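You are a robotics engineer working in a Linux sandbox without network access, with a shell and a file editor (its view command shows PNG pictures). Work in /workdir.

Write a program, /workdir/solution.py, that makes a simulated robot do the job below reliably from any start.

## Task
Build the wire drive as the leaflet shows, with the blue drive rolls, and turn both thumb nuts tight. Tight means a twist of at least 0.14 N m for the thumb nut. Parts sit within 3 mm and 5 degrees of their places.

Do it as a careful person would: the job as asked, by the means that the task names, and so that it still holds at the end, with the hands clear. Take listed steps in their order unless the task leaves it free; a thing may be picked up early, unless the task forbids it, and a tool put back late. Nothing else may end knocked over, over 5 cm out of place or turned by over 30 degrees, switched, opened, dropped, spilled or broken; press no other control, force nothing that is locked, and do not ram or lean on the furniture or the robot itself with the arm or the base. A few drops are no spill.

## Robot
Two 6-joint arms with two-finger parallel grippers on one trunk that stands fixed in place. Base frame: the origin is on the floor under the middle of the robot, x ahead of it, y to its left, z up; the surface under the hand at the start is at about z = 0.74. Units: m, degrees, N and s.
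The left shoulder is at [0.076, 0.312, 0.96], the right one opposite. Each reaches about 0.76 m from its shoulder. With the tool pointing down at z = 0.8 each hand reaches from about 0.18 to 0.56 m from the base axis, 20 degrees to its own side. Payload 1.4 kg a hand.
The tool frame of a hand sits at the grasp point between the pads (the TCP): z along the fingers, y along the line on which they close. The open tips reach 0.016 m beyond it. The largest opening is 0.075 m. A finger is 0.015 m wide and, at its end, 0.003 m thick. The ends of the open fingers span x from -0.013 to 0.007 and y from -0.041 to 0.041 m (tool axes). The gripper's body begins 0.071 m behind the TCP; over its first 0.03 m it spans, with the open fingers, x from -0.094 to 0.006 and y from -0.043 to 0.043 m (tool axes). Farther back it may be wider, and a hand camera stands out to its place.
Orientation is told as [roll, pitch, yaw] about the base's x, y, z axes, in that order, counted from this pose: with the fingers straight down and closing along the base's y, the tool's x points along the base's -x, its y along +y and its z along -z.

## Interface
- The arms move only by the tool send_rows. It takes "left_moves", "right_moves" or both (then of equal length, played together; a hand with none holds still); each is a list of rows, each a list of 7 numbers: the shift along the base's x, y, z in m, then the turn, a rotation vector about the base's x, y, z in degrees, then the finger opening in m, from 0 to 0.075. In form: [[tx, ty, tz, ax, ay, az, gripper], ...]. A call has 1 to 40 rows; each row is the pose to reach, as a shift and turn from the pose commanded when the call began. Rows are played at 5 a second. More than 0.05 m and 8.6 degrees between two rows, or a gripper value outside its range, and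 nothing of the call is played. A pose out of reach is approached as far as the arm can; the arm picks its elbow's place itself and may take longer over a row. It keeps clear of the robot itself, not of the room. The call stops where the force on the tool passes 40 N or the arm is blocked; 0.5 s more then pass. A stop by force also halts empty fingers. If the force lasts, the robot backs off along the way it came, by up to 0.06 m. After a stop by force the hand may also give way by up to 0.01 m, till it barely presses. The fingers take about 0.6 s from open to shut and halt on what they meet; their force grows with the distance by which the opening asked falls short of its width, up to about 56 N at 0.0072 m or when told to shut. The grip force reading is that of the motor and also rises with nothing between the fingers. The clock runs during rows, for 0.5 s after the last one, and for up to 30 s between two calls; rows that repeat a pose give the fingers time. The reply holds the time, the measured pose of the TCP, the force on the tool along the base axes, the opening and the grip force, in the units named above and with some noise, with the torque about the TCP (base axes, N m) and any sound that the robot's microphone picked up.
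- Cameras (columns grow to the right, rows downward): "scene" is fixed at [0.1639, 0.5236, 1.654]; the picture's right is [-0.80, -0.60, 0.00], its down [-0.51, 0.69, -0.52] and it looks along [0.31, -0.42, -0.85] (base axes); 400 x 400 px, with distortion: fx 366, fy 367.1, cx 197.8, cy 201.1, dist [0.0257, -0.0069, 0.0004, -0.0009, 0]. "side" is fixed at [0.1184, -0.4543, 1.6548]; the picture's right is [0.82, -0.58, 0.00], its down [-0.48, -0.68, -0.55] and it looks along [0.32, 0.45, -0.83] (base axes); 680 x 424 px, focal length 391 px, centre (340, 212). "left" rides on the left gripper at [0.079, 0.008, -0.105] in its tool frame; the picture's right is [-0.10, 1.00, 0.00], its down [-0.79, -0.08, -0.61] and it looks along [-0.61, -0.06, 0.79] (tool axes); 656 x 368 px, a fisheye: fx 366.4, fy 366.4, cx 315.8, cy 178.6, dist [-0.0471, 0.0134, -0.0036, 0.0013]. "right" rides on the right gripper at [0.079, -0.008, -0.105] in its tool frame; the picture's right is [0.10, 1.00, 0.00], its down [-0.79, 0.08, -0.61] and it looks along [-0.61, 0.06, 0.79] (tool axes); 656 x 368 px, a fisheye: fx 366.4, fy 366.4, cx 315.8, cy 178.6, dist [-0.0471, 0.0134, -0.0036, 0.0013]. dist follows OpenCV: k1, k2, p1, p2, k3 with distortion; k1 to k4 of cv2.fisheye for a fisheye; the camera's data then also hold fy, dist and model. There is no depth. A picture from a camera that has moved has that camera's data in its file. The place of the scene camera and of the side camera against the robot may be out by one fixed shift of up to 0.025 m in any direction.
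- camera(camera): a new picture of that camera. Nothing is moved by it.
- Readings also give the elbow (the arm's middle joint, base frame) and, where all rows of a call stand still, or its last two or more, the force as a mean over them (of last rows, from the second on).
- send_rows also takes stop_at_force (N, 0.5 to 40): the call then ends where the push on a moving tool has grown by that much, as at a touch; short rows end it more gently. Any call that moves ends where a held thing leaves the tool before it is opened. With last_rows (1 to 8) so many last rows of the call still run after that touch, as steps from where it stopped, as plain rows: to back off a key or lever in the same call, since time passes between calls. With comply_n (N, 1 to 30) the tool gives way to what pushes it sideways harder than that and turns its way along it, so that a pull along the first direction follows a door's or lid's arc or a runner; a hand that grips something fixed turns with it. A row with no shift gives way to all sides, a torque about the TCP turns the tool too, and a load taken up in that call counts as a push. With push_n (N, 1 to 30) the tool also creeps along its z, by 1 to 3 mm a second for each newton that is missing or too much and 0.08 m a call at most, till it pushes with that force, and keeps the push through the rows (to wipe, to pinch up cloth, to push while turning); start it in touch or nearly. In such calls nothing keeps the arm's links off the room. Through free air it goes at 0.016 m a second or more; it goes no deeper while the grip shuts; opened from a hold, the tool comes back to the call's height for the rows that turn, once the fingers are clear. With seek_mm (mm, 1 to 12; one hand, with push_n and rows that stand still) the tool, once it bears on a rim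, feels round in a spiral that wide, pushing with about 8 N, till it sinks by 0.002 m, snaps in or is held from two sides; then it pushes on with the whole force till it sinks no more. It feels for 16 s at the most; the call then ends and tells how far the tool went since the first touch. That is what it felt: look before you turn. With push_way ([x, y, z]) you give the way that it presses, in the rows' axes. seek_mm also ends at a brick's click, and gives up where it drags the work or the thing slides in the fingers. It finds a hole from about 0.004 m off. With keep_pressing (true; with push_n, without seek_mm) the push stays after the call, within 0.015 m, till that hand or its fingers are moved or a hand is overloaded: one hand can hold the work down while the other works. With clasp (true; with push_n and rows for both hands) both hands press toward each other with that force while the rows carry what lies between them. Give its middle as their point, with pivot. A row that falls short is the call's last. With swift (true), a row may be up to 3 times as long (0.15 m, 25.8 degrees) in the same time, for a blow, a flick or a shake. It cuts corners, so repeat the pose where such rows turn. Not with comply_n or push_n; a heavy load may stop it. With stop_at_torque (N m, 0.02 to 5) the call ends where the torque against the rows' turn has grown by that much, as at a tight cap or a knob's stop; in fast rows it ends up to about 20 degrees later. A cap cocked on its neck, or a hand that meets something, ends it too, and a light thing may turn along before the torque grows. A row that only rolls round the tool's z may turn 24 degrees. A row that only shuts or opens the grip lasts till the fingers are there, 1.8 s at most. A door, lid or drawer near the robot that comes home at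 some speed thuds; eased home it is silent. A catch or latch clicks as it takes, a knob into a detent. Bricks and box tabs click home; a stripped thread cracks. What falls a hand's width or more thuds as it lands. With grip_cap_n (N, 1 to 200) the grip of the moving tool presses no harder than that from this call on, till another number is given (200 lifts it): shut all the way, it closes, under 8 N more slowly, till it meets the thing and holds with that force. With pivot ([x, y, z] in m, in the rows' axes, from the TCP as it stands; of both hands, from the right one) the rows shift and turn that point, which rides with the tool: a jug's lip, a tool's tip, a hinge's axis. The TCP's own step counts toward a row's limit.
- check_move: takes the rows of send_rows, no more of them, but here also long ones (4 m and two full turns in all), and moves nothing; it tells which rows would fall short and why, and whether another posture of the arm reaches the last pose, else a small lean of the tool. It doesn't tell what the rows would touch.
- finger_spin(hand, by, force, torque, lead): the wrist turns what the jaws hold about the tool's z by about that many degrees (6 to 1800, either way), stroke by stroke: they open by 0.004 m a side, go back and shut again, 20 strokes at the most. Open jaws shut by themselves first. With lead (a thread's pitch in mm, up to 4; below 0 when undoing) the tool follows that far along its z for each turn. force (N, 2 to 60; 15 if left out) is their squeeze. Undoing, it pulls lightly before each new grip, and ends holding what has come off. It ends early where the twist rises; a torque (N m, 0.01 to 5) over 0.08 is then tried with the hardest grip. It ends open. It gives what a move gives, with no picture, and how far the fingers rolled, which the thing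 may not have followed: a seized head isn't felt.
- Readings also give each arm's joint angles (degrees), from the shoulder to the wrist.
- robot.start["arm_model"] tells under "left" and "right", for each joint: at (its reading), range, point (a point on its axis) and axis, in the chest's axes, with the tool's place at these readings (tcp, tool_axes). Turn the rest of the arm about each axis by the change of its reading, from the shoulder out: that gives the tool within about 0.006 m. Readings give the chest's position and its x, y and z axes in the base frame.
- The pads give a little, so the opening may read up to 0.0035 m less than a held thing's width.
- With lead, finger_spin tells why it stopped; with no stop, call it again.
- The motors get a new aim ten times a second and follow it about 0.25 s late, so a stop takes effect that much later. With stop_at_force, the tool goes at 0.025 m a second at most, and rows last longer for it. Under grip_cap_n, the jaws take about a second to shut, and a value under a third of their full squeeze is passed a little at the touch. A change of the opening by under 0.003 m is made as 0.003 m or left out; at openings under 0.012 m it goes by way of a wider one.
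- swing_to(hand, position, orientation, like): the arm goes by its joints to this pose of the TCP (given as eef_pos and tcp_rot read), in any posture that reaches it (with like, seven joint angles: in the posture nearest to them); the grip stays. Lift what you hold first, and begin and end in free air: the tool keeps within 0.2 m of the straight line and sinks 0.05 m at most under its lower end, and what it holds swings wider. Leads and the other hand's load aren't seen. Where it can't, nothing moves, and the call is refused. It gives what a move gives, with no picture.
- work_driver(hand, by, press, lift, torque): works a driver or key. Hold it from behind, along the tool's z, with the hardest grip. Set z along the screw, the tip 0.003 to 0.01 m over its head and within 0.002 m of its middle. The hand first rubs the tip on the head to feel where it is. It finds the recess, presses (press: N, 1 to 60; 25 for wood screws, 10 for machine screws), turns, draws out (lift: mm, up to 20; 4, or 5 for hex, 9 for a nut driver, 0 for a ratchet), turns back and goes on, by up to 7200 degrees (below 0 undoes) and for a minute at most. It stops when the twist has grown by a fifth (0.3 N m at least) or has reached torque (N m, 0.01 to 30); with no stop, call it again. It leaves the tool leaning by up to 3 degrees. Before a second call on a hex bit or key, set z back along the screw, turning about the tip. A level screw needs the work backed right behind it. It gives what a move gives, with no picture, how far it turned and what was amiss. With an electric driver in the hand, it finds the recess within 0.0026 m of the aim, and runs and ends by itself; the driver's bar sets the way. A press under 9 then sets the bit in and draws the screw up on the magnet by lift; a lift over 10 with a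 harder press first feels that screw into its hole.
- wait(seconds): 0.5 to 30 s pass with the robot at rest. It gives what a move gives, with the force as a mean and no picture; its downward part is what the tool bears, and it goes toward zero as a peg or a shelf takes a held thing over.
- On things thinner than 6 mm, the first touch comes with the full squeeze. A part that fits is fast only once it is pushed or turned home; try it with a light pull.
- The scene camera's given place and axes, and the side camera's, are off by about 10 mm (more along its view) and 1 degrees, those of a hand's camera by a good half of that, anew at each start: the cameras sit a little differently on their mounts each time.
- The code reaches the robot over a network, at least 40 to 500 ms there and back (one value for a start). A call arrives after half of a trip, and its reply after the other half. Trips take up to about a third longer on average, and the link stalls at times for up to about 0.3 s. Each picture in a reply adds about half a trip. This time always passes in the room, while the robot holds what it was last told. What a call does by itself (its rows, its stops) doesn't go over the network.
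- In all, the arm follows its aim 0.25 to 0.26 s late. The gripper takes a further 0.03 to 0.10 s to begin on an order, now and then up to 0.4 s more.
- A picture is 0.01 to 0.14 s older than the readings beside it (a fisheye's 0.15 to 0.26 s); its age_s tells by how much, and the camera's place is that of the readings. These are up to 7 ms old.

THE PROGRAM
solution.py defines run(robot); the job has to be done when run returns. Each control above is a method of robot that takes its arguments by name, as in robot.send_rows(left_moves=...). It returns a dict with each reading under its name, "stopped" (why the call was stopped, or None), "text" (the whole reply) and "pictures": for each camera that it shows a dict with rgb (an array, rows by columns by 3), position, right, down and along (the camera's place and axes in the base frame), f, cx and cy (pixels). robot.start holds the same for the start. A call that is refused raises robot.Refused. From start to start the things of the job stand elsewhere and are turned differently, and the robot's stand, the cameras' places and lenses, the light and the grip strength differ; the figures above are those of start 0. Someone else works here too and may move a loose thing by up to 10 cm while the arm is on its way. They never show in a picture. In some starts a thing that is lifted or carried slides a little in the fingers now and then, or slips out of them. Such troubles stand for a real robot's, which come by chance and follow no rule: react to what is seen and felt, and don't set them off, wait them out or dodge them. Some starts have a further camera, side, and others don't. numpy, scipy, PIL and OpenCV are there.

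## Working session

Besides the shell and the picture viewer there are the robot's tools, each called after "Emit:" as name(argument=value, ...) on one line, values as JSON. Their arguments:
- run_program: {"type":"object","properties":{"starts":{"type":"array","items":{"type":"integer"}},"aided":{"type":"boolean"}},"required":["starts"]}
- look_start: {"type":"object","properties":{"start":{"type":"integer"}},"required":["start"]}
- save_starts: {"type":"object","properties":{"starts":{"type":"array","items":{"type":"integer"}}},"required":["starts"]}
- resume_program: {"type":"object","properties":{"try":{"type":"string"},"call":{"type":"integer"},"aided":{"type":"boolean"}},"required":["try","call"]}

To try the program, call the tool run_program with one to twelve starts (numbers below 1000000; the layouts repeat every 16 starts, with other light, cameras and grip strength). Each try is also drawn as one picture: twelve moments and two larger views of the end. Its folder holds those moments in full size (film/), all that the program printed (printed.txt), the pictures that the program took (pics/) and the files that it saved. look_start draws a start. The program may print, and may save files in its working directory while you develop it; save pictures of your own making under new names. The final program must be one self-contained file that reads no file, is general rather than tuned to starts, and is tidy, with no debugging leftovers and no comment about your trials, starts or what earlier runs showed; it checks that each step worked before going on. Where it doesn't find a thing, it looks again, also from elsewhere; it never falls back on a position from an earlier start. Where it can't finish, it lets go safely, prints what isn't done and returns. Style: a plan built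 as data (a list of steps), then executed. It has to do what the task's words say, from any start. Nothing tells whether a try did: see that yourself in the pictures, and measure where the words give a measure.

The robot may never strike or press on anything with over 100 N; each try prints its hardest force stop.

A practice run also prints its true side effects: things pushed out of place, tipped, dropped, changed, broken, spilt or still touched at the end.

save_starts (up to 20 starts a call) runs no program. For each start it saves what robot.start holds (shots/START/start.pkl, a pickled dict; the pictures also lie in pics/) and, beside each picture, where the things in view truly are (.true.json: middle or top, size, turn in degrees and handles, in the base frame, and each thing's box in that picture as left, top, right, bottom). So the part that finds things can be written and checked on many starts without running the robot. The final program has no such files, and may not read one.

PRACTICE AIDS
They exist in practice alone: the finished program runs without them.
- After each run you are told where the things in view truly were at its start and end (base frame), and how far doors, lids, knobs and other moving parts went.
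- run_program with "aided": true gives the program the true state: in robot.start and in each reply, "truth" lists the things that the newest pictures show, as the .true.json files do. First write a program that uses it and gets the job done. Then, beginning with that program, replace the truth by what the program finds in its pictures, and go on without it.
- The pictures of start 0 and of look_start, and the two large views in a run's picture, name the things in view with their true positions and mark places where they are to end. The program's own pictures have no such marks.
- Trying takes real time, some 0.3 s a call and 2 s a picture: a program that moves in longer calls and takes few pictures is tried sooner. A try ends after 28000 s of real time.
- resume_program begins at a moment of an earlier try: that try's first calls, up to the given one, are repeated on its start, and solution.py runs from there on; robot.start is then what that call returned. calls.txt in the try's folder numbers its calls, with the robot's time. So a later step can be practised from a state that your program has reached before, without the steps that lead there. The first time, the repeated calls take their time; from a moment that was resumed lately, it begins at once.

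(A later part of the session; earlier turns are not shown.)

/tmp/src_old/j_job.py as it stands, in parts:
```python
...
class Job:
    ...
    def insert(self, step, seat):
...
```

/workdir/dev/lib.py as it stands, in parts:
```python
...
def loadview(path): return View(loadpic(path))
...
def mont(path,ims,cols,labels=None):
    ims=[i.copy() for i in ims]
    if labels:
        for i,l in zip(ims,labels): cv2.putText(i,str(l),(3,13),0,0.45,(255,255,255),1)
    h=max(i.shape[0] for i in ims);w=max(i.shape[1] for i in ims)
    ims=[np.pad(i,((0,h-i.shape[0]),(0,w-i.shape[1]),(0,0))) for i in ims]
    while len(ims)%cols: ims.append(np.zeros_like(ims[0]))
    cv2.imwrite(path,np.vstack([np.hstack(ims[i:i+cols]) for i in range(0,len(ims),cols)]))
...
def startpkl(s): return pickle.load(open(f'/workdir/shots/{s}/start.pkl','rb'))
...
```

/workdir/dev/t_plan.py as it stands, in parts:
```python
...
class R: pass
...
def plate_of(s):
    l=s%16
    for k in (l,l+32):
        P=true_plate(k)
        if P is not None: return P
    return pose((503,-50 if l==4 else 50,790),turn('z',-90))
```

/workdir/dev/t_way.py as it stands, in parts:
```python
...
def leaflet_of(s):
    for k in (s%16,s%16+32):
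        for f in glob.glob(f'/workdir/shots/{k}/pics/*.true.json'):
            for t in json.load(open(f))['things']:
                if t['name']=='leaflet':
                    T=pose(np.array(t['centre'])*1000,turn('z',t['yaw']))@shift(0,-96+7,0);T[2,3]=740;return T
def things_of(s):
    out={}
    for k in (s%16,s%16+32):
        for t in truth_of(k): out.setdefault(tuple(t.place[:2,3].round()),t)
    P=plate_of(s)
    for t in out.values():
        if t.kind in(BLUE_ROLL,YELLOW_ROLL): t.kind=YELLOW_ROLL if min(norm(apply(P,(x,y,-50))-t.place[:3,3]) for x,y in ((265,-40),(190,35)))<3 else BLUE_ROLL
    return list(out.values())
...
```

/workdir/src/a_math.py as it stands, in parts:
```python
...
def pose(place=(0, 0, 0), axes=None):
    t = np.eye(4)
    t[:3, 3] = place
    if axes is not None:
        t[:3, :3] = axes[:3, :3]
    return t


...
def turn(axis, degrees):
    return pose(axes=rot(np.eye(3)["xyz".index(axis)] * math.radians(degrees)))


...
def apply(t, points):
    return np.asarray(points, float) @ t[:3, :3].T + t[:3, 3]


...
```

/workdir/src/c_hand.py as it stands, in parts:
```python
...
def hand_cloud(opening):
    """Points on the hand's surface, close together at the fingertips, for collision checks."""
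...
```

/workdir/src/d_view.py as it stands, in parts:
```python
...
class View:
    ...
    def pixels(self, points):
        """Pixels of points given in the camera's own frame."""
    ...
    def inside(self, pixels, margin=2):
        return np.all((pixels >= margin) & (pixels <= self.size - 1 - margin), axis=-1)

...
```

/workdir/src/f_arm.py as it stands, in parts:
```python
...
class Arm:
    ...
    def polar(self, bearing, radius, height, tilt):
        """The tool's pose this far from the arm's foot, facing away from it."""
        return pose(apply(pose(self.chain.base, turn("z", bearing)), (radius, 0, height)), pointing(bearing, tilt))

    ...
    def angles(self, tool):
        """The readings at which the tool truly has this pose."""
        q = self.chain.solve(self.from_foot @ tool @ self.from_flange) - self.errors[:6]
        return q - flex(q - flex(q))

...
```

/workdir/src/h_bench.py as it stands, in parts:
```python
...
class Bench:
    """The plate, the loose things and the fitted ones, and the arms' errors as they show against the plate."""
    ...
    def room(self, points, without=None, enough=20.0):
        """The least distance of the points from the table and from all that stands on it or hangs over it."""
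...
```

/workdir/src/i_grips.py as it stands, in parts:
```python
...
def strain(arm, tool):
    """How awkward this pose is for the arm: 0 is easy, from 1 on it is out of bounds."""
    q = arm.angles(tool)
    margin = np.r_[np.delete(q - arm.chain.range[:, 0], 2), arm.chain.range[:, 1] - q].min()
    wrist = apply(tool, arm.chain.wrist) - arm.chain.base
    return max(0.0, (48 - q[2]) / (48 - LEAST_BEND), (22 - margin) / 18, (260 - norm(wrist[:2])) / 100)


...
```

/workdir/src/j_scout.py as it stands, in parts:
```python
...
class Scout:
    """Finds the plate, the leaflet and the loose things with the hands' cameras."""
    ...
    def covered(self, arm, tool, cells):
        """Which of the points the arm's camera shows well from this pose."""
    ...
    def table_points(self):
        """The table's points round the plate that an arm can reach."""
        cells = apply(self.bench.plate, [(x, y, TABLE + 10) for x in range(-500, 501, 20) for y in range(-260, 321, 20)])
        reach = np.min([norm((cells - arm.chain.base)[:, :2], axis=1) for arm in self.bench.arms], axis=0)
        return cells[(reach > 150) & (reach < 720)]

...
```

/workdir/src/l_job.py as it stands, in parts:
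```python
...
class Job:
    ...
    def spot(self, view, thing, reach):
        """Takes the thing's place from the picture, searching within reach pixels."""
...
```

```bash
cd /workdir; ls runs/029_start50/pics | grep -E "^(40|41|42)" | grep png; grep -E "^ *(41[0-9])" runs/029_start50/calls.txt | cut -c1-250; sed -n 219,234p runs/029_start52/out.txt | cut -c1-200
```

```text
401_left.png
403_left.png
408_left.png
413_left.png
416_right.png
418_right.png
420_right.png
422_right.png
426_right.png
410 980.3 s send_rows
411 980.4 s camera
412 984.8 s send_rows
413 988.0 s send_rows
414 989.2 s send_rows
415 990.3 s send_rows
416 992.7 s send_rows
417 999.0 s send_rows
418 999.1 s camera
419 1002.7 s send_rows
[314 741s] WAY inlet guide [522. 205.] left 3.96 tilt 16 closing 0 20.0 
[317 754s] confirm inlet guide 1.00 0.92 [-2. -4.]
[317 754s] confirm right pressure arm 0.98 0.47 [  2. -16.]
[317 754s] spot inlet guide 30 0.59 [ 4.49 -1.84  0.58 -0.32 -1.18 -2.07]
[319 758s] spot inlet guide 0 0.50 [-0.7   0.28 -0.59 -0.28 -0.02  0.07]
[319 758s] at grasp [ -3.08   6.17 -13.84]
[321 762s] spot inlet guide 0 0.56 [-0.15  0.05 -0.39 -0.32 -0.02  0.11]
[321 762s] at grasp [ -3.03   5.92 -13.79]
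[323 768s] spot inlet guide 0 0.56 [ 0.44 -0.35 -0.4  -0.29 -0.01  0.21]
[323 768s] at grasp [ -3.14   5.81 -13.74]
[325 774s] closed 0.00 15.50
fit inlet guide: the fingers did not get the inlet guide
[332 785s] found inlet guide 0.57 [522.11 204.6  739.89] -97.05
[332 785s] WAY inlet guide [522. 205.] left 3.98 tilt 16 closing 0 20.0 
[334 792s] confirm inlet guide 1.00 0.87 [ 0. -4.]
[334 792s] confirm right pressure arm 1.00 0.44 [  2. -14.]
```

```bash
cd /workdir; python3 -c "
import cv2,glob,numpy as np
fs=['runs/029_start52/s317_spot.jpg','runs/029_start52/s319_spot.jpg']+sorted(glob.glob('runs/029_start52/s33*spot.jpg'))[:2]
print(fs)
ims=[cv2.resize(cv2.imread(f),None,fx=0.7,fy=0.7,interpolation=cv2.INTER_AREA) for f in fs]
cv2.imwrite('v/a.png',np.vstack([np.hstack(ims[i:i+2]) for i in range(0,4,2)]))
"; sed -n 234,250p runs/029_start52/out.txt | cut -c1-200; ls runs/029_start50/pics | grep png | tr '\n' ' ' | cut -c1-2500; ls runs/029_start50/film
```

```text
['runs/029_start52/s317_spot.jpg', 'runs/029_start52/s319_spot.jpg', 'runs/029_start52/s334_spot.jpg', 'runs/029_start52/s336_spot.jpg']
[334 792s] confirm right pressure arm 1.00 0.44 [  2. -14.]
[334 792s] spot inlet guide 30 0.56 [ 5.2  -0.53 -0.34 -0.2  -1.17 -0.52]
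[336 796s] spot inlet guide 0 0.57 [-2.33  0.58  0.38 -0.33 -0.06  1.43]
[336 796s] at grasp [-3.43 -0.98  4.23]
[338 800s] spot inlet guide 0 0.60 [-0.54  0.09 -0.04 -0.27 -0.01  0.06]
[338 800s] at grasp [-1.58  0.04  2.94]
[340 804s] spot inlet guide 0 0.59 [ 0.04 -0.07  0.21 -0.09  0.03  0.32]
[340 804s] at grasp [ 0.13 -1.13  3.05]
[342 809s] closed 15.00 15.50
[344 814s] sight 0.51 [ 0.1  -0.16  0.46 -0.18 -0.04 -0.09] slid 0.51 plate [-0.65 -0.46  0.8 ]
[346 817s] sight 0.47 [ 0.2   0.12 -0.19  0.13 -0.01  0.08] slid 0.47 plate [-1.17 -0.17  1.  ]
[347 821s] felt from [-3.22 -1.47  9.08]
[348 826s] felt to 0 6.50 [ 1.99 -0.42  1.2 ]
[349 829s] lower [ 1.5   1.28  0.07  0.58 -0.5   0.25]
[350 829s] sight 0.54 [-0.08 -0.02  0.07  0.06 -0.03 -0.02] slid 0.54 plate [ 1.33  0.43 -0.59]
[350 829s] pushed [-1.01  0.88  0.99  1.1  -1.16  0.09]
[354 834s] INSPECT inlet guide 0.63 [-0.49  0.29  0.79  0.48 -0.19 -0.37]
000_left.png 000_right.png 000_scene.png 000_side.png 002_left.png 005_left.png 007_left.png 010_left.png 012_left.png 015_left.png 017_left.png 020_left.png 022_left.png 024_left.png 028_right.png 031_right.png 033_right.png 036_right.png 038_right.png 041_right.png 043_right.png 045_right.png 049_left.png 052_left.png 056_left.png 058_left.png 064_left.png 069_left.png 072_left.png 074_left.png 077_left.png 081_left.png 083_left.png 089_left.png 093_left.png 096_left.png 098_left.png 102_left.png 104_left.png 109_left.png 114_left.png 118_right.png 120_right.png 124_right.png 126_right.png 131_right.png 135_right.png 138_right.png 140_right.png 143_right.png 146_right.png 150_right.png 155_right.png 159_right.png 162_right.png 164_right.png 166_right.png 170_right.png 172_right.png 176_right.png 183_left.png 247_left.png 251_right.png 253_right.png 255_right.png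 257_right.png 260_right.png 262_right.png 267_right.png 273_left.png 335_left.png 337_left.png 339_left.png 341_left.png 343_left.png 346_left.png 348_left.png 353_left.png 357_left.png 359_left.png 361_left.png 364_left.png 366_left.png 371_left.png 375_left.png 377_left.png 379_left.png 382_left.png 384_left.png 390_left.png 394_left.png 396_left.png 398_left.png 401_left.png 403_left.png 408_left.png 413_left.png 416_right.png 418_right.png 420_right.png 422_right.png 426_right.png 435_left.png 437_left.png 439_left.png 442_left.png 444_left.png 449_left.png 453_left.png 456_right.png 458_right.png 460_right.png 463_right.png 471_right.png 473_right.png 475_right.png 478_left.png 481_right.png 483_right.png 486_left.png 488_left.png 490_left.png 492_left.png 494_left.png 498_right.png 501_left.png 503_left.png 505_left.png 507_left.png 509_left.png 511_left.png 514_right.png 516_right.png 518_right.png 520_right.png 522_right.png 524_right.png 526_right.png 529_left.png 533_right.png 535_right.png 538_left.png 540_left.png 542_left.png 544_left.png 546_left.png 549_right.png 552_left.png 554_left.png 556_left.png 558_left.png 560_left.png 562_left.png 566_right.png 568_right.png 570_right.png 572_right.png 574_right.png 576_right.png 578_right.png 581_left.png 584_right.png 586_right.png 589_left.png 591_left.png 593_left.png 595_left.png 597_left.png 600_right.png 604_left.png 606_left.png 608_left.png 610_left.png 612_left.png 614_left.png 617_right.png 619_right.png 621_right.png 623_right.png 625_right.png 627_right.png 629_right.png 632_left.png 635_right.png 637_right.png 641_left.png 64
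00_0s.png
01_43s.png
02_105s.png
03_156s.png
04_250s.png
05_355s.png
06_555s.png
07_762s.png
08_943s.png
09_1106s.png
10_1365s.png
11_1537s.png
```

View /workdir/v/a.png

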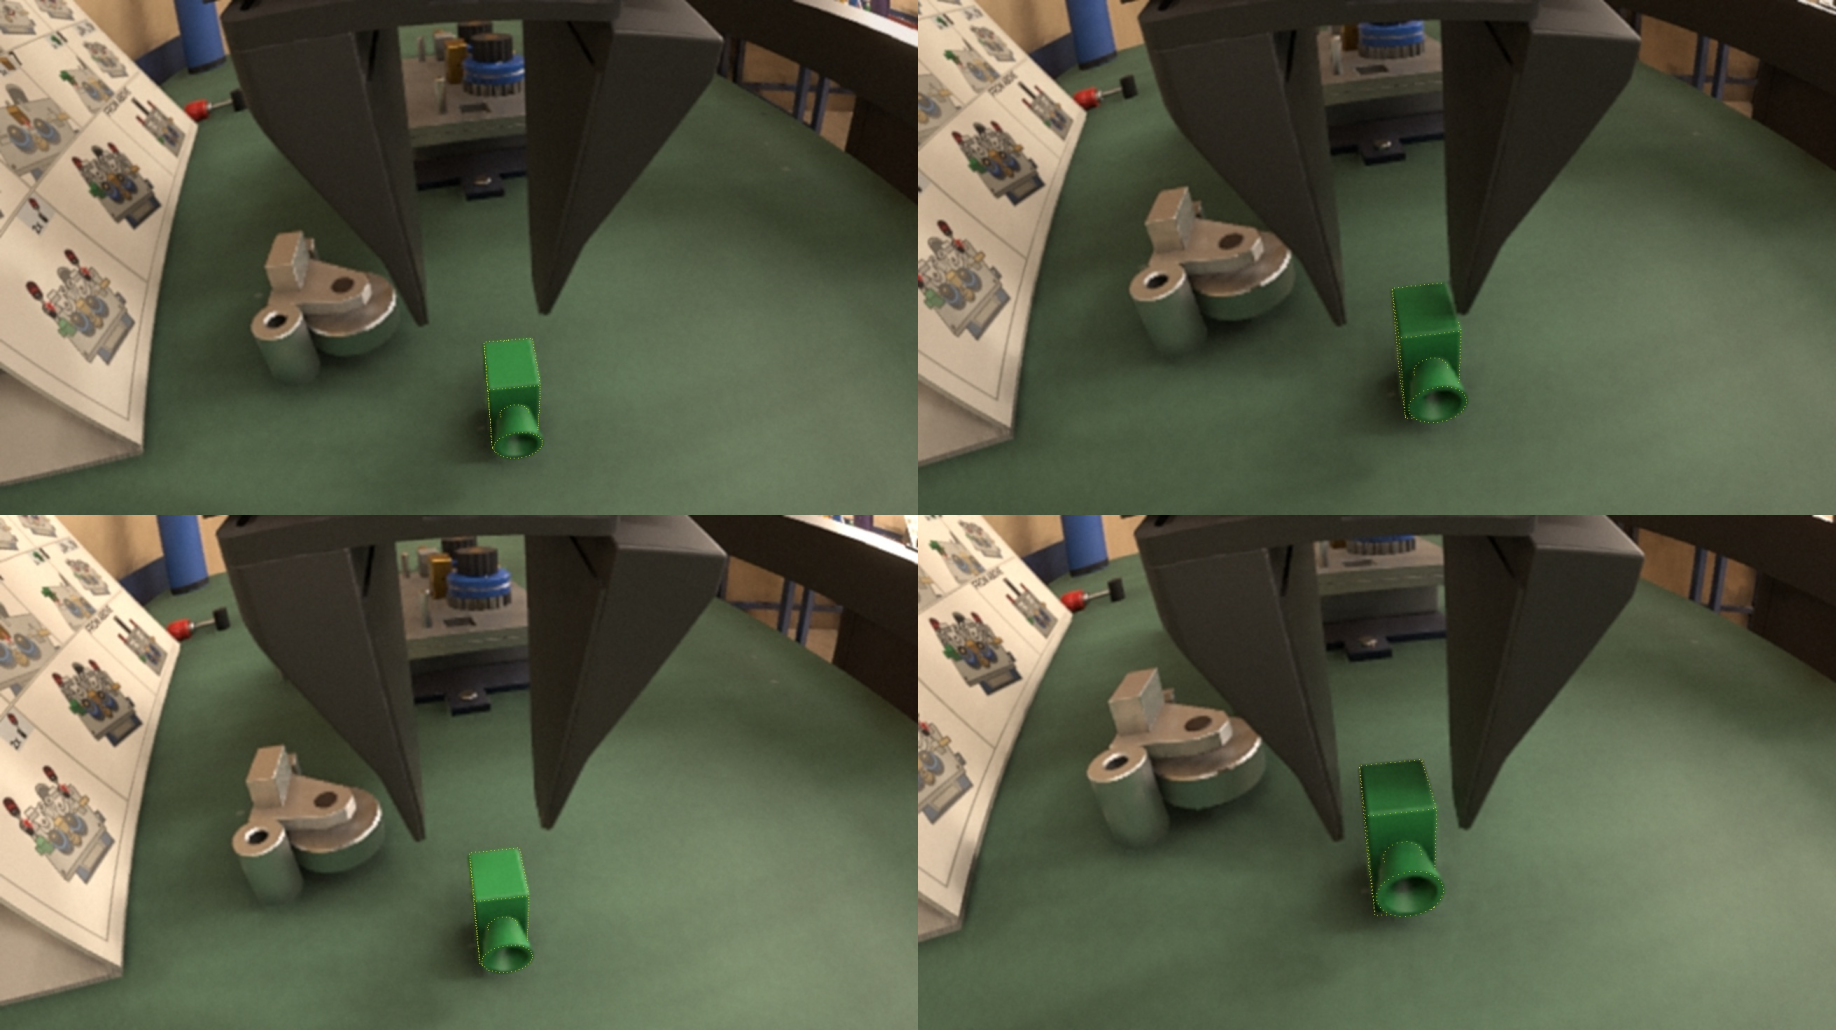

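```bash
cd /workdir; python3 -c "
import cv2,glob,numpy as np
fs=['runs/029_start50/pics/%s.png'%s for s in ('463_right','471_right','473_right','475_right')]
ims=[cv2.resize(cv2.imread(f)[::-1,::-1],None,fx=1.3,fy=1.3,interpolation=cv2.INTER_CUBIC) for f in fs]
cv2.imwrite('v/a.png',np.vstack([np.hstack(ims[i:i+2]) for i in range(0,4,2)]))
"
```

```text
(no output)
```

View /workdir/v/a.png

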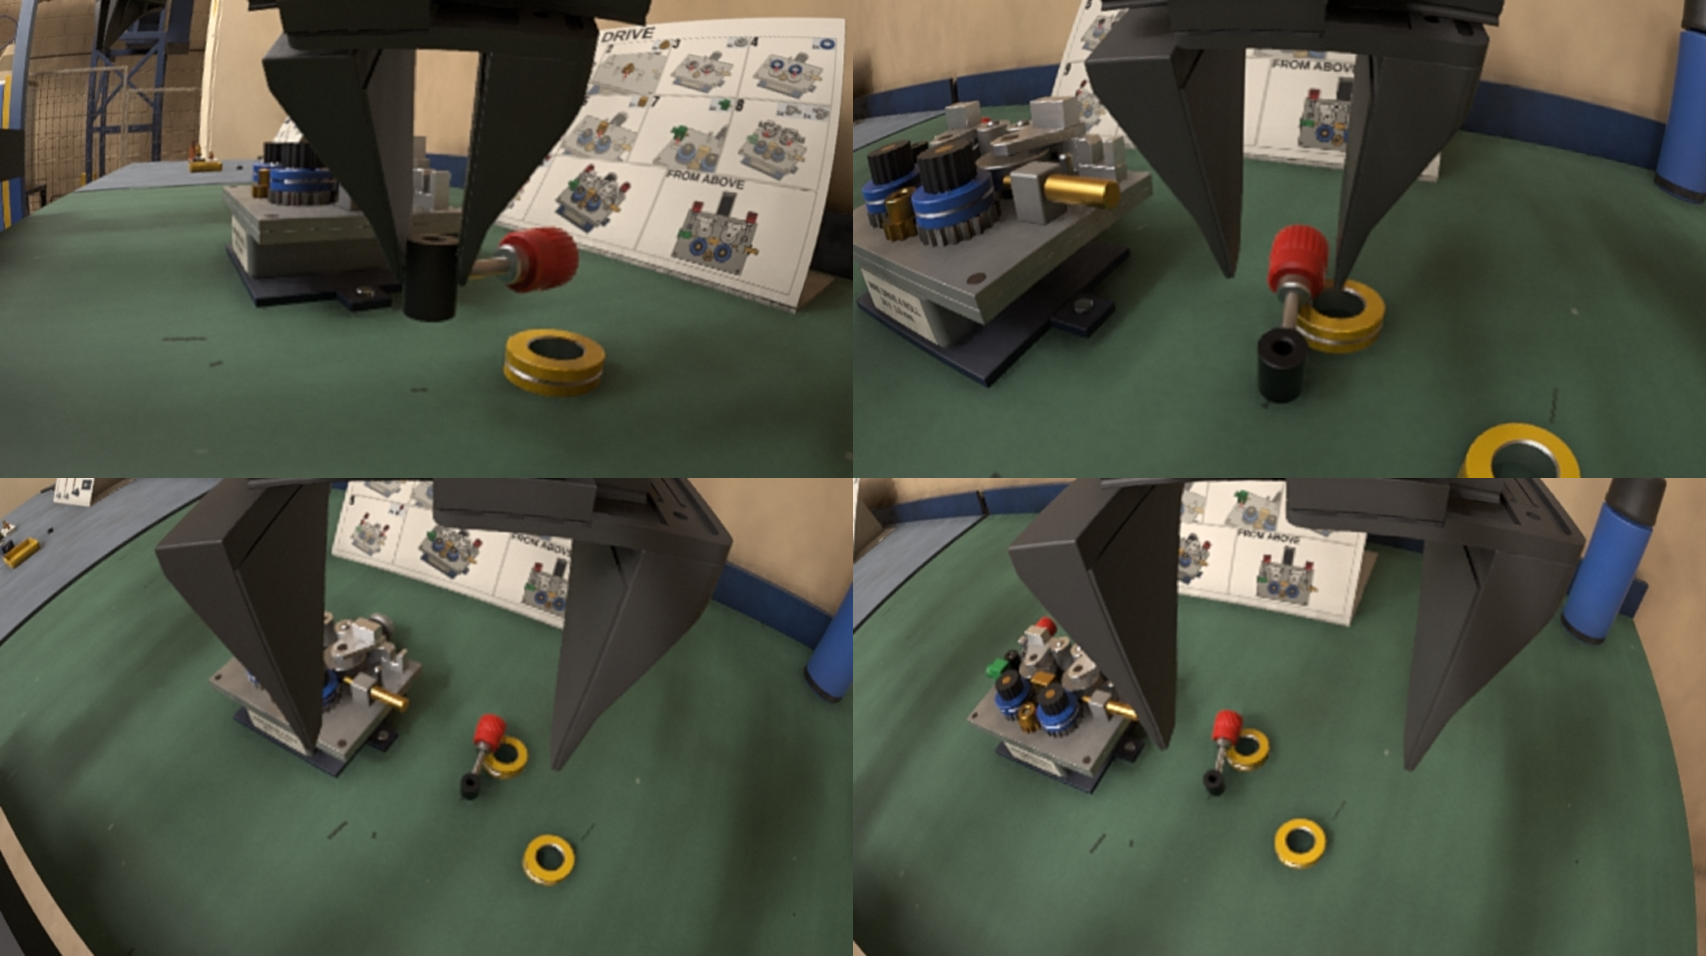

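```bash
cd /workdir; cat dev/t_way.py dev/t_plan.py dev/t_det.py dev/data.py; python3 - <<'E'
import sys;sys.path.insert(0,'dev')
from lib import *
fs=sorted(glob.glob('runs/029_start56/pics/*.png'))
P=np.array([100,-488,748.]);ims=[];lab=[]
for f in fs[:70]:
    v=loadview(f[:-4]);s=apply(inv(v.frame),P)
    px=v.pixels(s)
    if s[2]>0 and v.inside(px,5):
        ims.append(cv2.resize(cv2.getRectSubPix(v.rgb[:,:,::-1].copy(),(130,130),tuple(map(float,px))),None,fx=2,fy=2,interpolation=cv2.INTER_CUBIC));lab.append(f.split('/')[-1][:-4]+' %d'%norm(s))
mont('v/a.png',[np.clip(i*2.0,0,255).astype('uint8') for i in ims[:24]],6,lab)
E
```

```text
from t_plan import *
def leaflet_of(s):
    for k in (s%16,s%16+32):
        for f in glob.glob(f'/workdir/shots/{k}/pics/*.true.json'):
            for t in json.load(open(f))['things']:
                if t['name']=='leaflet':
                    T=pose(np.array(t['centre'])*1000,turn('z',t['yaw']))@shift(0,-96+7,0);T[2,3]=740;return T
def things_of(s):
    out={}
    for k in (s%16,s%16+32):
        for t in truth_of(k): out.setdefault(tuple(t.place[:2,3].round()),t)
    P=plate_of(s)
    for t in out.values():
        if t.kind in(BLUE_ROLL,YELLOW_ROLL): t.kind=YELLOW_ROLL if min(norm(apply(P,(x,y,-50))-t.place[:3,3]) for x,y in ((265,-40),(190,35)))<3 else BLUE_ROLL
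    return list(out.values())
if __name__=='__main__':
  for s in map(int,sys.argv[1:]):
    d=startpkl(s);B=Bench([Arm(None,n,d) for n in ('left','right')]);B.plate=plate_of(s);B.loose=things_of(s);B.leaflet=leaflet_of(s)
    B.bare=apply(B.plate,[(x,y,TABLE) for x in range(-280,281,40) for y in range(-160,161,40)])
    print('---',s,len(B.loose))
    for k,seat in SEATS:
        t0=time.time()
        for relay in (True,False):
            w=best_way(B,[t for t in B.loose if t.kind is k],B.plate@seat,relay)
            if w is None: print(k.name,'NONE',[t.place[:2,3] for t in B.loose if t.kind is k]);break
            if (w.cost>3.5 or not w.final or not relay) and k in (LARGE_GEAR,NUT,TENSIONER) or w.cost>5.5: print(k.name,w.thing.place[:2,3].round(),w.arm.side,round(w.cost,1),'tilt',w.grip.tilt,w.grip.closing,w.grip.floor,w.arm.angles(w.thing.place@w.grip.tool).round(),w.arm.angles(w.end@w.grip.tool).round(),'' if w.final else 'RELAY %s'%w.end[:2,3].round(),round(time.time()-t0,1))
            if w.final: B.loose.remove(w.thing);break
            w.thing.place=w.end
        B.fitted[len(B.fitted)]=Thing(k,seat)
from lib import *
class R: pass
NAMES={'small gear':SMALL_GEAR,'large gear':LARGE_GEAR,'thumb nut':NUT,'middle wire guide':MIDDLE_GUIDE,'inlet guide':INLET_GUIDE,'left-hand pressure arm':LEFT_ARM,'right-hand pressure arm':RIGHT_ARM,'tensioner':TENSIONER,'drive roll':BLUE_ROLL}
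def truth_things(lst):
    out={}
    for t in lst:
        if t['name'] not in NAMES: continue
        k=NAMES[t['name']];s=k.shape.skin;c=(s.min(0)+s.max(0))/2
        if k is TENSIONER: c=np.array([0,29.2,12])
        T=pose(np.array(t['centre'])*1000,turn('z',t['yaw']))@shift(-c[0],-c[1],0);T[2,3]=t['foot_top_z'][0]*1000
        out[(t['name'],tuple(t['centre']))]=Thing(k,T)
    return list(out.values())
def truth_of(s):
    L=truth_of0(s);R=[t for t in L if t.kind is BLUE_ROLL]
    for a in R:
        for b in R:
            if a is not b and abs(norm(a.place[:3,3]-b.place[:3,3])-106.07)<1.5 and abs(heading(a.place)-heading(b.place))<0.1: a.kind=YELLOW_ROLL
    for a in R:
        if a.kind is BLUE_ROLL and abs(wrap(heading(a.place),45))<0.01: a.kind=YELLOW_ROLL
    return L
def truth_of0(s):
    return truth_things(sum((json.load(open(f))['things'] for f in glob.glob(f'/workdir/shots/{s}/pics/*.true.json')),[]))
SEATS=[(SMALL_GEAR,shift(*SMALL_PIN,0))]+[(k,shift(*p,z)) for k,z in ((LARGE_GEAR,0),(BLUE_ROLL,8.3),(NUT,20.3)) for p in STUDS]+[(MIDDLE_GUIDE,shift(0,0,-6.5)),(INLET_GUIDE,shift(*INLET_POCKET,-6.5)),(LEFT_ARM,shift(*ARM_PINS[0],0)),(RIGHT_ARM,shift(*ARM_PINS[1],0))]+[(TENSIONER,shift(*p,0)) for p in SIDE_PINS]
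if __name__=='__main__':
    P=pickle.load(open('dev/plates.pkl','rb'))
    for s in map(int,sys.argv[1:]):
        d=startpkl(s);B=Bench([Arm(None,n,d) for n in ('left','right')]);B.plate=upright(P[s]);B.plate[2,3]=790;B.loose=truth_of(s)
        print('---',s,B.plate[:3,3],heading(B.plate))
        for k,seat in SEATS:
            t0=time.time();best=None
            for th in B.loose:
                if th.kind is k:
                    w=B.carries(th,B.plate@seat)
                    if w and (best is None or w[0][0]<best[0][0]): best=(w[0],th,len(w))
            if best:
                (c,a,g,wd,goal),th,n=best;print(k.name,th.place[:2,3],a.side,round(c,2),n,'tilt',round(180-lean(g)),wd,a.angles(th.place@g).round(),a.angles(goal@g).round(),round(time.time()-t0,1));B.loose.remove(th)
            else: print(k.name,'NONE',[t.place[:2,3] for t in B.loose if t.kind is k])
            B.fitted.append(Thing(k,seat))
def true_plate(s):
    Y=[t for t in truth_of(s) if t.kind is YELLOW_ROLL]
    if len(Y)<2: return None
    for a,b in (Y,Y[::-1]):
        P=a.place@shift(-265,40,0)
        if norm(apply(P,(190,35,0))[:2]-b.place[:2,3])<2: P[2,3]=a.place[2,3]+50;return P
def plate_of(s):
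    l=s%16
    for k in (l,l+32):
        P=true_plate(k)
        if P is not None: return P
    return pose((503,-50 if l==4 else 50,790),turn('z',-90))
from data import *
for s in map(int,sys.argv[1:]):
    J,L,lf,st=data(s);B=J.bench;t0=time.time()
    S=Survey(J.views,B.plate,B.assembly());leaf=S.leaflet();e=d6(lf@shift(0,-96.5,-133),leaf)
    S=Survey(J.views,B.plate,B.assembly()+[(LEAFLET,leaf)]);F=S.things([k for k in KINDS for _ in range(k.count)]);o=[];errs=[]
    for t in L:
        g=[f for f in F if f.kind is t.kind and norm((f.middle-t.middle)[:2])<20]
        if not g: o.append('MISSED %s %s'%(t.kind.name,apply(inv(B.plate),t.middle).round()));continue
        F.remove(g[0]);d=d6(t.place,g[0].place);errs.append(norm(d[:2]));y=0 if t.kind.round else wrap(d[5],t.kind.period)
        if g[0].score<SURE or abs(y)>5 or errs[-1]>10: o.append('%s %.2f %s %d'%(t.kind.name,g[0].score,d[:3].round(),y))
    print(s,'leaf',e[[0,1,5]].round(),'t',round(time.time()-t0),'err',np.round(np.percentile(errs,(50,100)),1),o,['FALSE %s %.2f %s'%(f.kind.name,f.score,apply(inv(B.plate),f.middle).round()) for f in F])
from x2 import *
STARTS=[32,33,34,35,36,37,38,39,41,42,43,44,45,46,47]
def data(s):
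    f=sorted(glob.glob(f'/workdir/runs/*_start{s}/ck_s.pkl'))[-1];J=load(f,None);tr,start=pickle.load(open(f.replace('ck_s','truth'),'rb'))
    L=truth_things(tr);P=plate_of(s);C=J.bench.plate@inv(P)
    for t in L:
        if t.kind is BLUE_ROLL and min(norm(apply(P,(x,y,-50))-t.place[:3,3]) for x,y in ((265,-40),(190,35)))<3: t.kind=YELLOW_ROLL
        t.place=C@t.place
    lf=[t for t in tr if t['name']=='leaflet']
    for v in J.views: v.tints=None
    return J,L,(C@pose(np.array(lf[0]['centre'])*1000,turn('z',lf[0]['yaw'])) if lf else None),start
```

View /workdir/v/a.png

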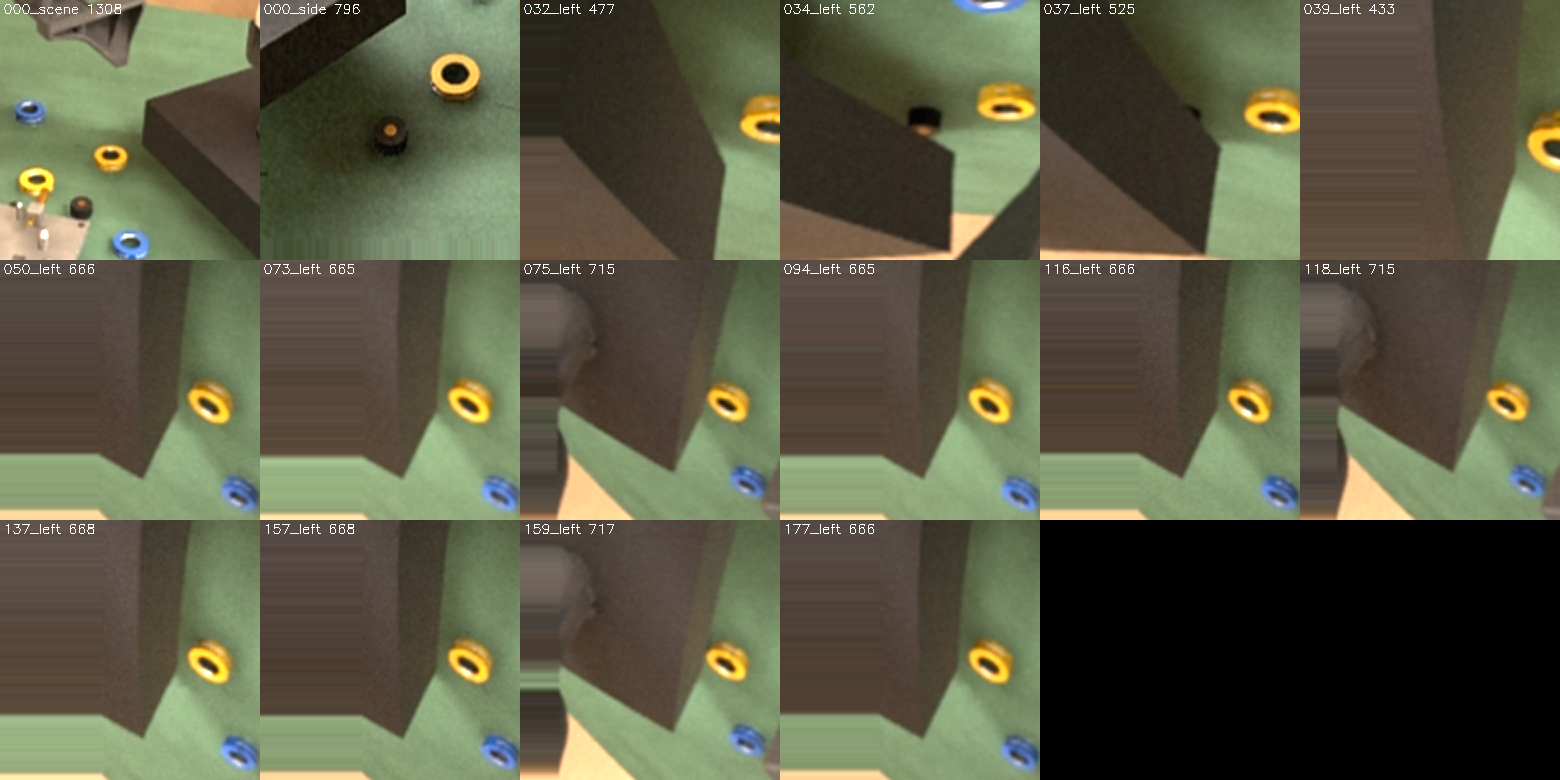

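```bash
cd /workdir; python3 - <<'E'
import sys;sys.path.insert(0,'dev')
from t_way import *
d=startpkl(40);B=Bench([Arm(None,n,d) for n in ('left','right')]);B.plate=plate_of(40);B.loose=[];B.leaflet=leaflet_of(40)
S=Scout(B);arm=B.arms[1];print(arm.chain.base,arm.chain.range)
cell=np.array([[100,-488,750.]])
for r,h,t in ((230,250,-24),(290,250,-10),(330,250,3),(260,250,-24),(290,250,-24),(290,220,-24),(260,230,-16),(320,230,-30),(290,280,-24),(300,200,-24)):
    tool=arm.polar(-84,r,740+h,t)
    print(r,h,t,round(strain(arm,tool),2),arm.angles(tool).round(),round(B.room(apply(tool,hand_cloud(75)))),S.covered(arm,tool,cell),arm.lens.pixels(apply(inv(tool@arm.mount),cell)))
cells=S.table_points();print(len(cells),np.min(norm(cells-cell,axis=1)))
for s in range(16):
    P=plate_of(s);print(s,[(t.kind.name[:8],)+tuple(apply(inv(P),t.middle)[:2].round().astype(int).tolist()) for t in things_of(s) if min(norm((t.middle-a.chain.base)[:2]) for a in B.arms)<260])
allp=np.array([apply(inv(plate_of(s)),t.middle)[:2] for s in range(16) for t in things_of(s)]);print(allp.min(0),allp.max(0))
E
```

```text
[  60.12 -300.08    0.  ] [[-148.  173.]
 [ -88.  118.]
 [   2.  175.]
 [ -88.   88.]
 [   2.  178.]
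 [-118.  118.]]
230 250 -24 1.71 [-83.  20.  86.  97.  91.   1.] 20 [ True] [[325.35  87.97]]
290 250 -10 1.3 [-83.  22.  78.  89.  91.   1.] 20 [False] [[339.34 -30.03]]
330 250 3 0.68 [-83.  19.  79.  78.  91.   1.] 20 [False] [[ 353.76 -125.5 ]]
260 250 -24 1.88 [-83.  27.  76. 100.  91.   1.] 20 [ True] [[328.28  58.41]]
290 250 -24 2.12 [-83.  35.  64. 104.  91.   1.] 20 [ True] [[331.14  29.51]]
290 220 -24 1.74 [-84.  35.  71.  97.  91.   1.] 20 [ True] [[333.96  24.27]]
260 230 -16 1.23 [-83.  21.  87.  88.  91.   1.] 20 [ True] [[334.13  23.99]]
320 230 -30 2.62 [-84.  50.  46. 113.  91.   1.] 20 [ True] [[332.42  22.17]]
290 280 -24 2.55 [-83.  36.  55. 112.  91.   1.] 20 [ True] [[328.74  33.99]]
300 200 -24 1.59 [-84.  38.  71.  95.  91.   1.] 20 [False] [[337.17   9.5 ]]
1296 8.981585710931858
0 []
1 []
2 []
3 []
4 []
5 []
6 []
7 []
8 [('blue dri', 112, -102), ('thumb nu', 158, -31), ('thumb nu', 325, -87), ('yellow d', 265, -40)]
9 []
10 []
11 []
12 []
13 []
14 []
15 []
[-373.98 -170.  ] [388.   251.41]
```

```bash
cd /workdir; python3 - <<'E'
import sys;sys.path.insert(0,'dev')
from t_way import *
d=startpkl(40);B=Bench([Arm(None,n,d) for n in ('left','right')]);B.plate=plate_of(40);B.loose=[];B.leaflet=leaflet_of(40)
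S=Scout(B);arm=B.arms[1]
rad=np.arange(120,760,20.);cell=np.array([apply(pose(arm.chain.base,turn('z',-84)),(r,0,750)) for r in rad])
X,Y=np.meshgrid(np.arange(-300,700,20.),np.arange(-1000,300,20.));C=np.c_[X.ravel(),Y.ravel(),np.full(X.size,750)];R=norm((C-arm.chain.base)[:,:2],axis=1)
for r,h,t,y in ((330,250,3,0),(420,225,8,0),(230,170,-8,0),(220,190,-4,0),(240,150,-14,0),(240,220,0,0),(260,200,0,80),(260,200,0,-80),(260,230,0,70),(280,200,0,100),(240,200,0,90)):
    tool=arm.polar(-84,r,740+h,t);tool=pose(tool[:3,3],turn('z',y)@tool)
    g=S.covered(arm,tool,C)
    print(r,h,t,y,round(strain(arm,tool),2),arm.angles(tool).round(),round(B.room(apply(tool,hand_cloud(75)))),rad[S.covered(arm,tool,cell)][[0,-1]] if S.covered(arm,tool,cell).any() else None,np.histogram(R[g],[150,200,250,300,400,500,720])[0])
E
```

```text
330 250 3 0 0.68 [-83.  19.  79.  78.  91.   1.] 20 [340. 600.] [  0   0   0  66 180 122]
420 225 8 0 0.59 [-83.  37.  57.  77.  91.   0.] 20 [440. 720.] [  0   0   0   0  82 316]
230 170 -8 0 0.0 [-83.  10. 112.  66.  91.   1.] 20 [200. 500.] [  6  42  71 148 120  23]
220 190 -4 0 0.05 [-83.   3. 114.  67.  91.   1.] 20 [200. 540.] [  5  38  66 152 131  39]
240 150 -14 0 0.08 [-84.  19. 107.  67.  91.   1.] 20 [180. 440.] [ 10  43  68 137  83  23]
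240 220 0 0 0.25 [-83.   2. 107.  70.  91.   1.] 20 [240. 540.] [  0  13  50 164 154  40]
260 200 0 80 0.0 [-74.   1. 113.  66.  91. -70.] 20 [120. 580.] [22 20 31 88 74 68]
260 200 0 -80 0.0 [-92.   0. 113.  66.  91.  72.] 20 [180. 640.] [ 24  28  25  91  87 101]
260 230 0 70 0.38 [-75.   1. 105.  73.  91. -61.] 20 [200. 600.] [20 30 29 82 74 67]
280 200 0 100 0.0 [-75.   2. 112.  66.  91. -90.] 20 [120. 360.] [18 27 43 87 51 68]
240 200 0 90 0.16 [-73.  -5. 119.  66.  91. -79.] 20 [120. 540.] [18 26 41 87 58 53]
```

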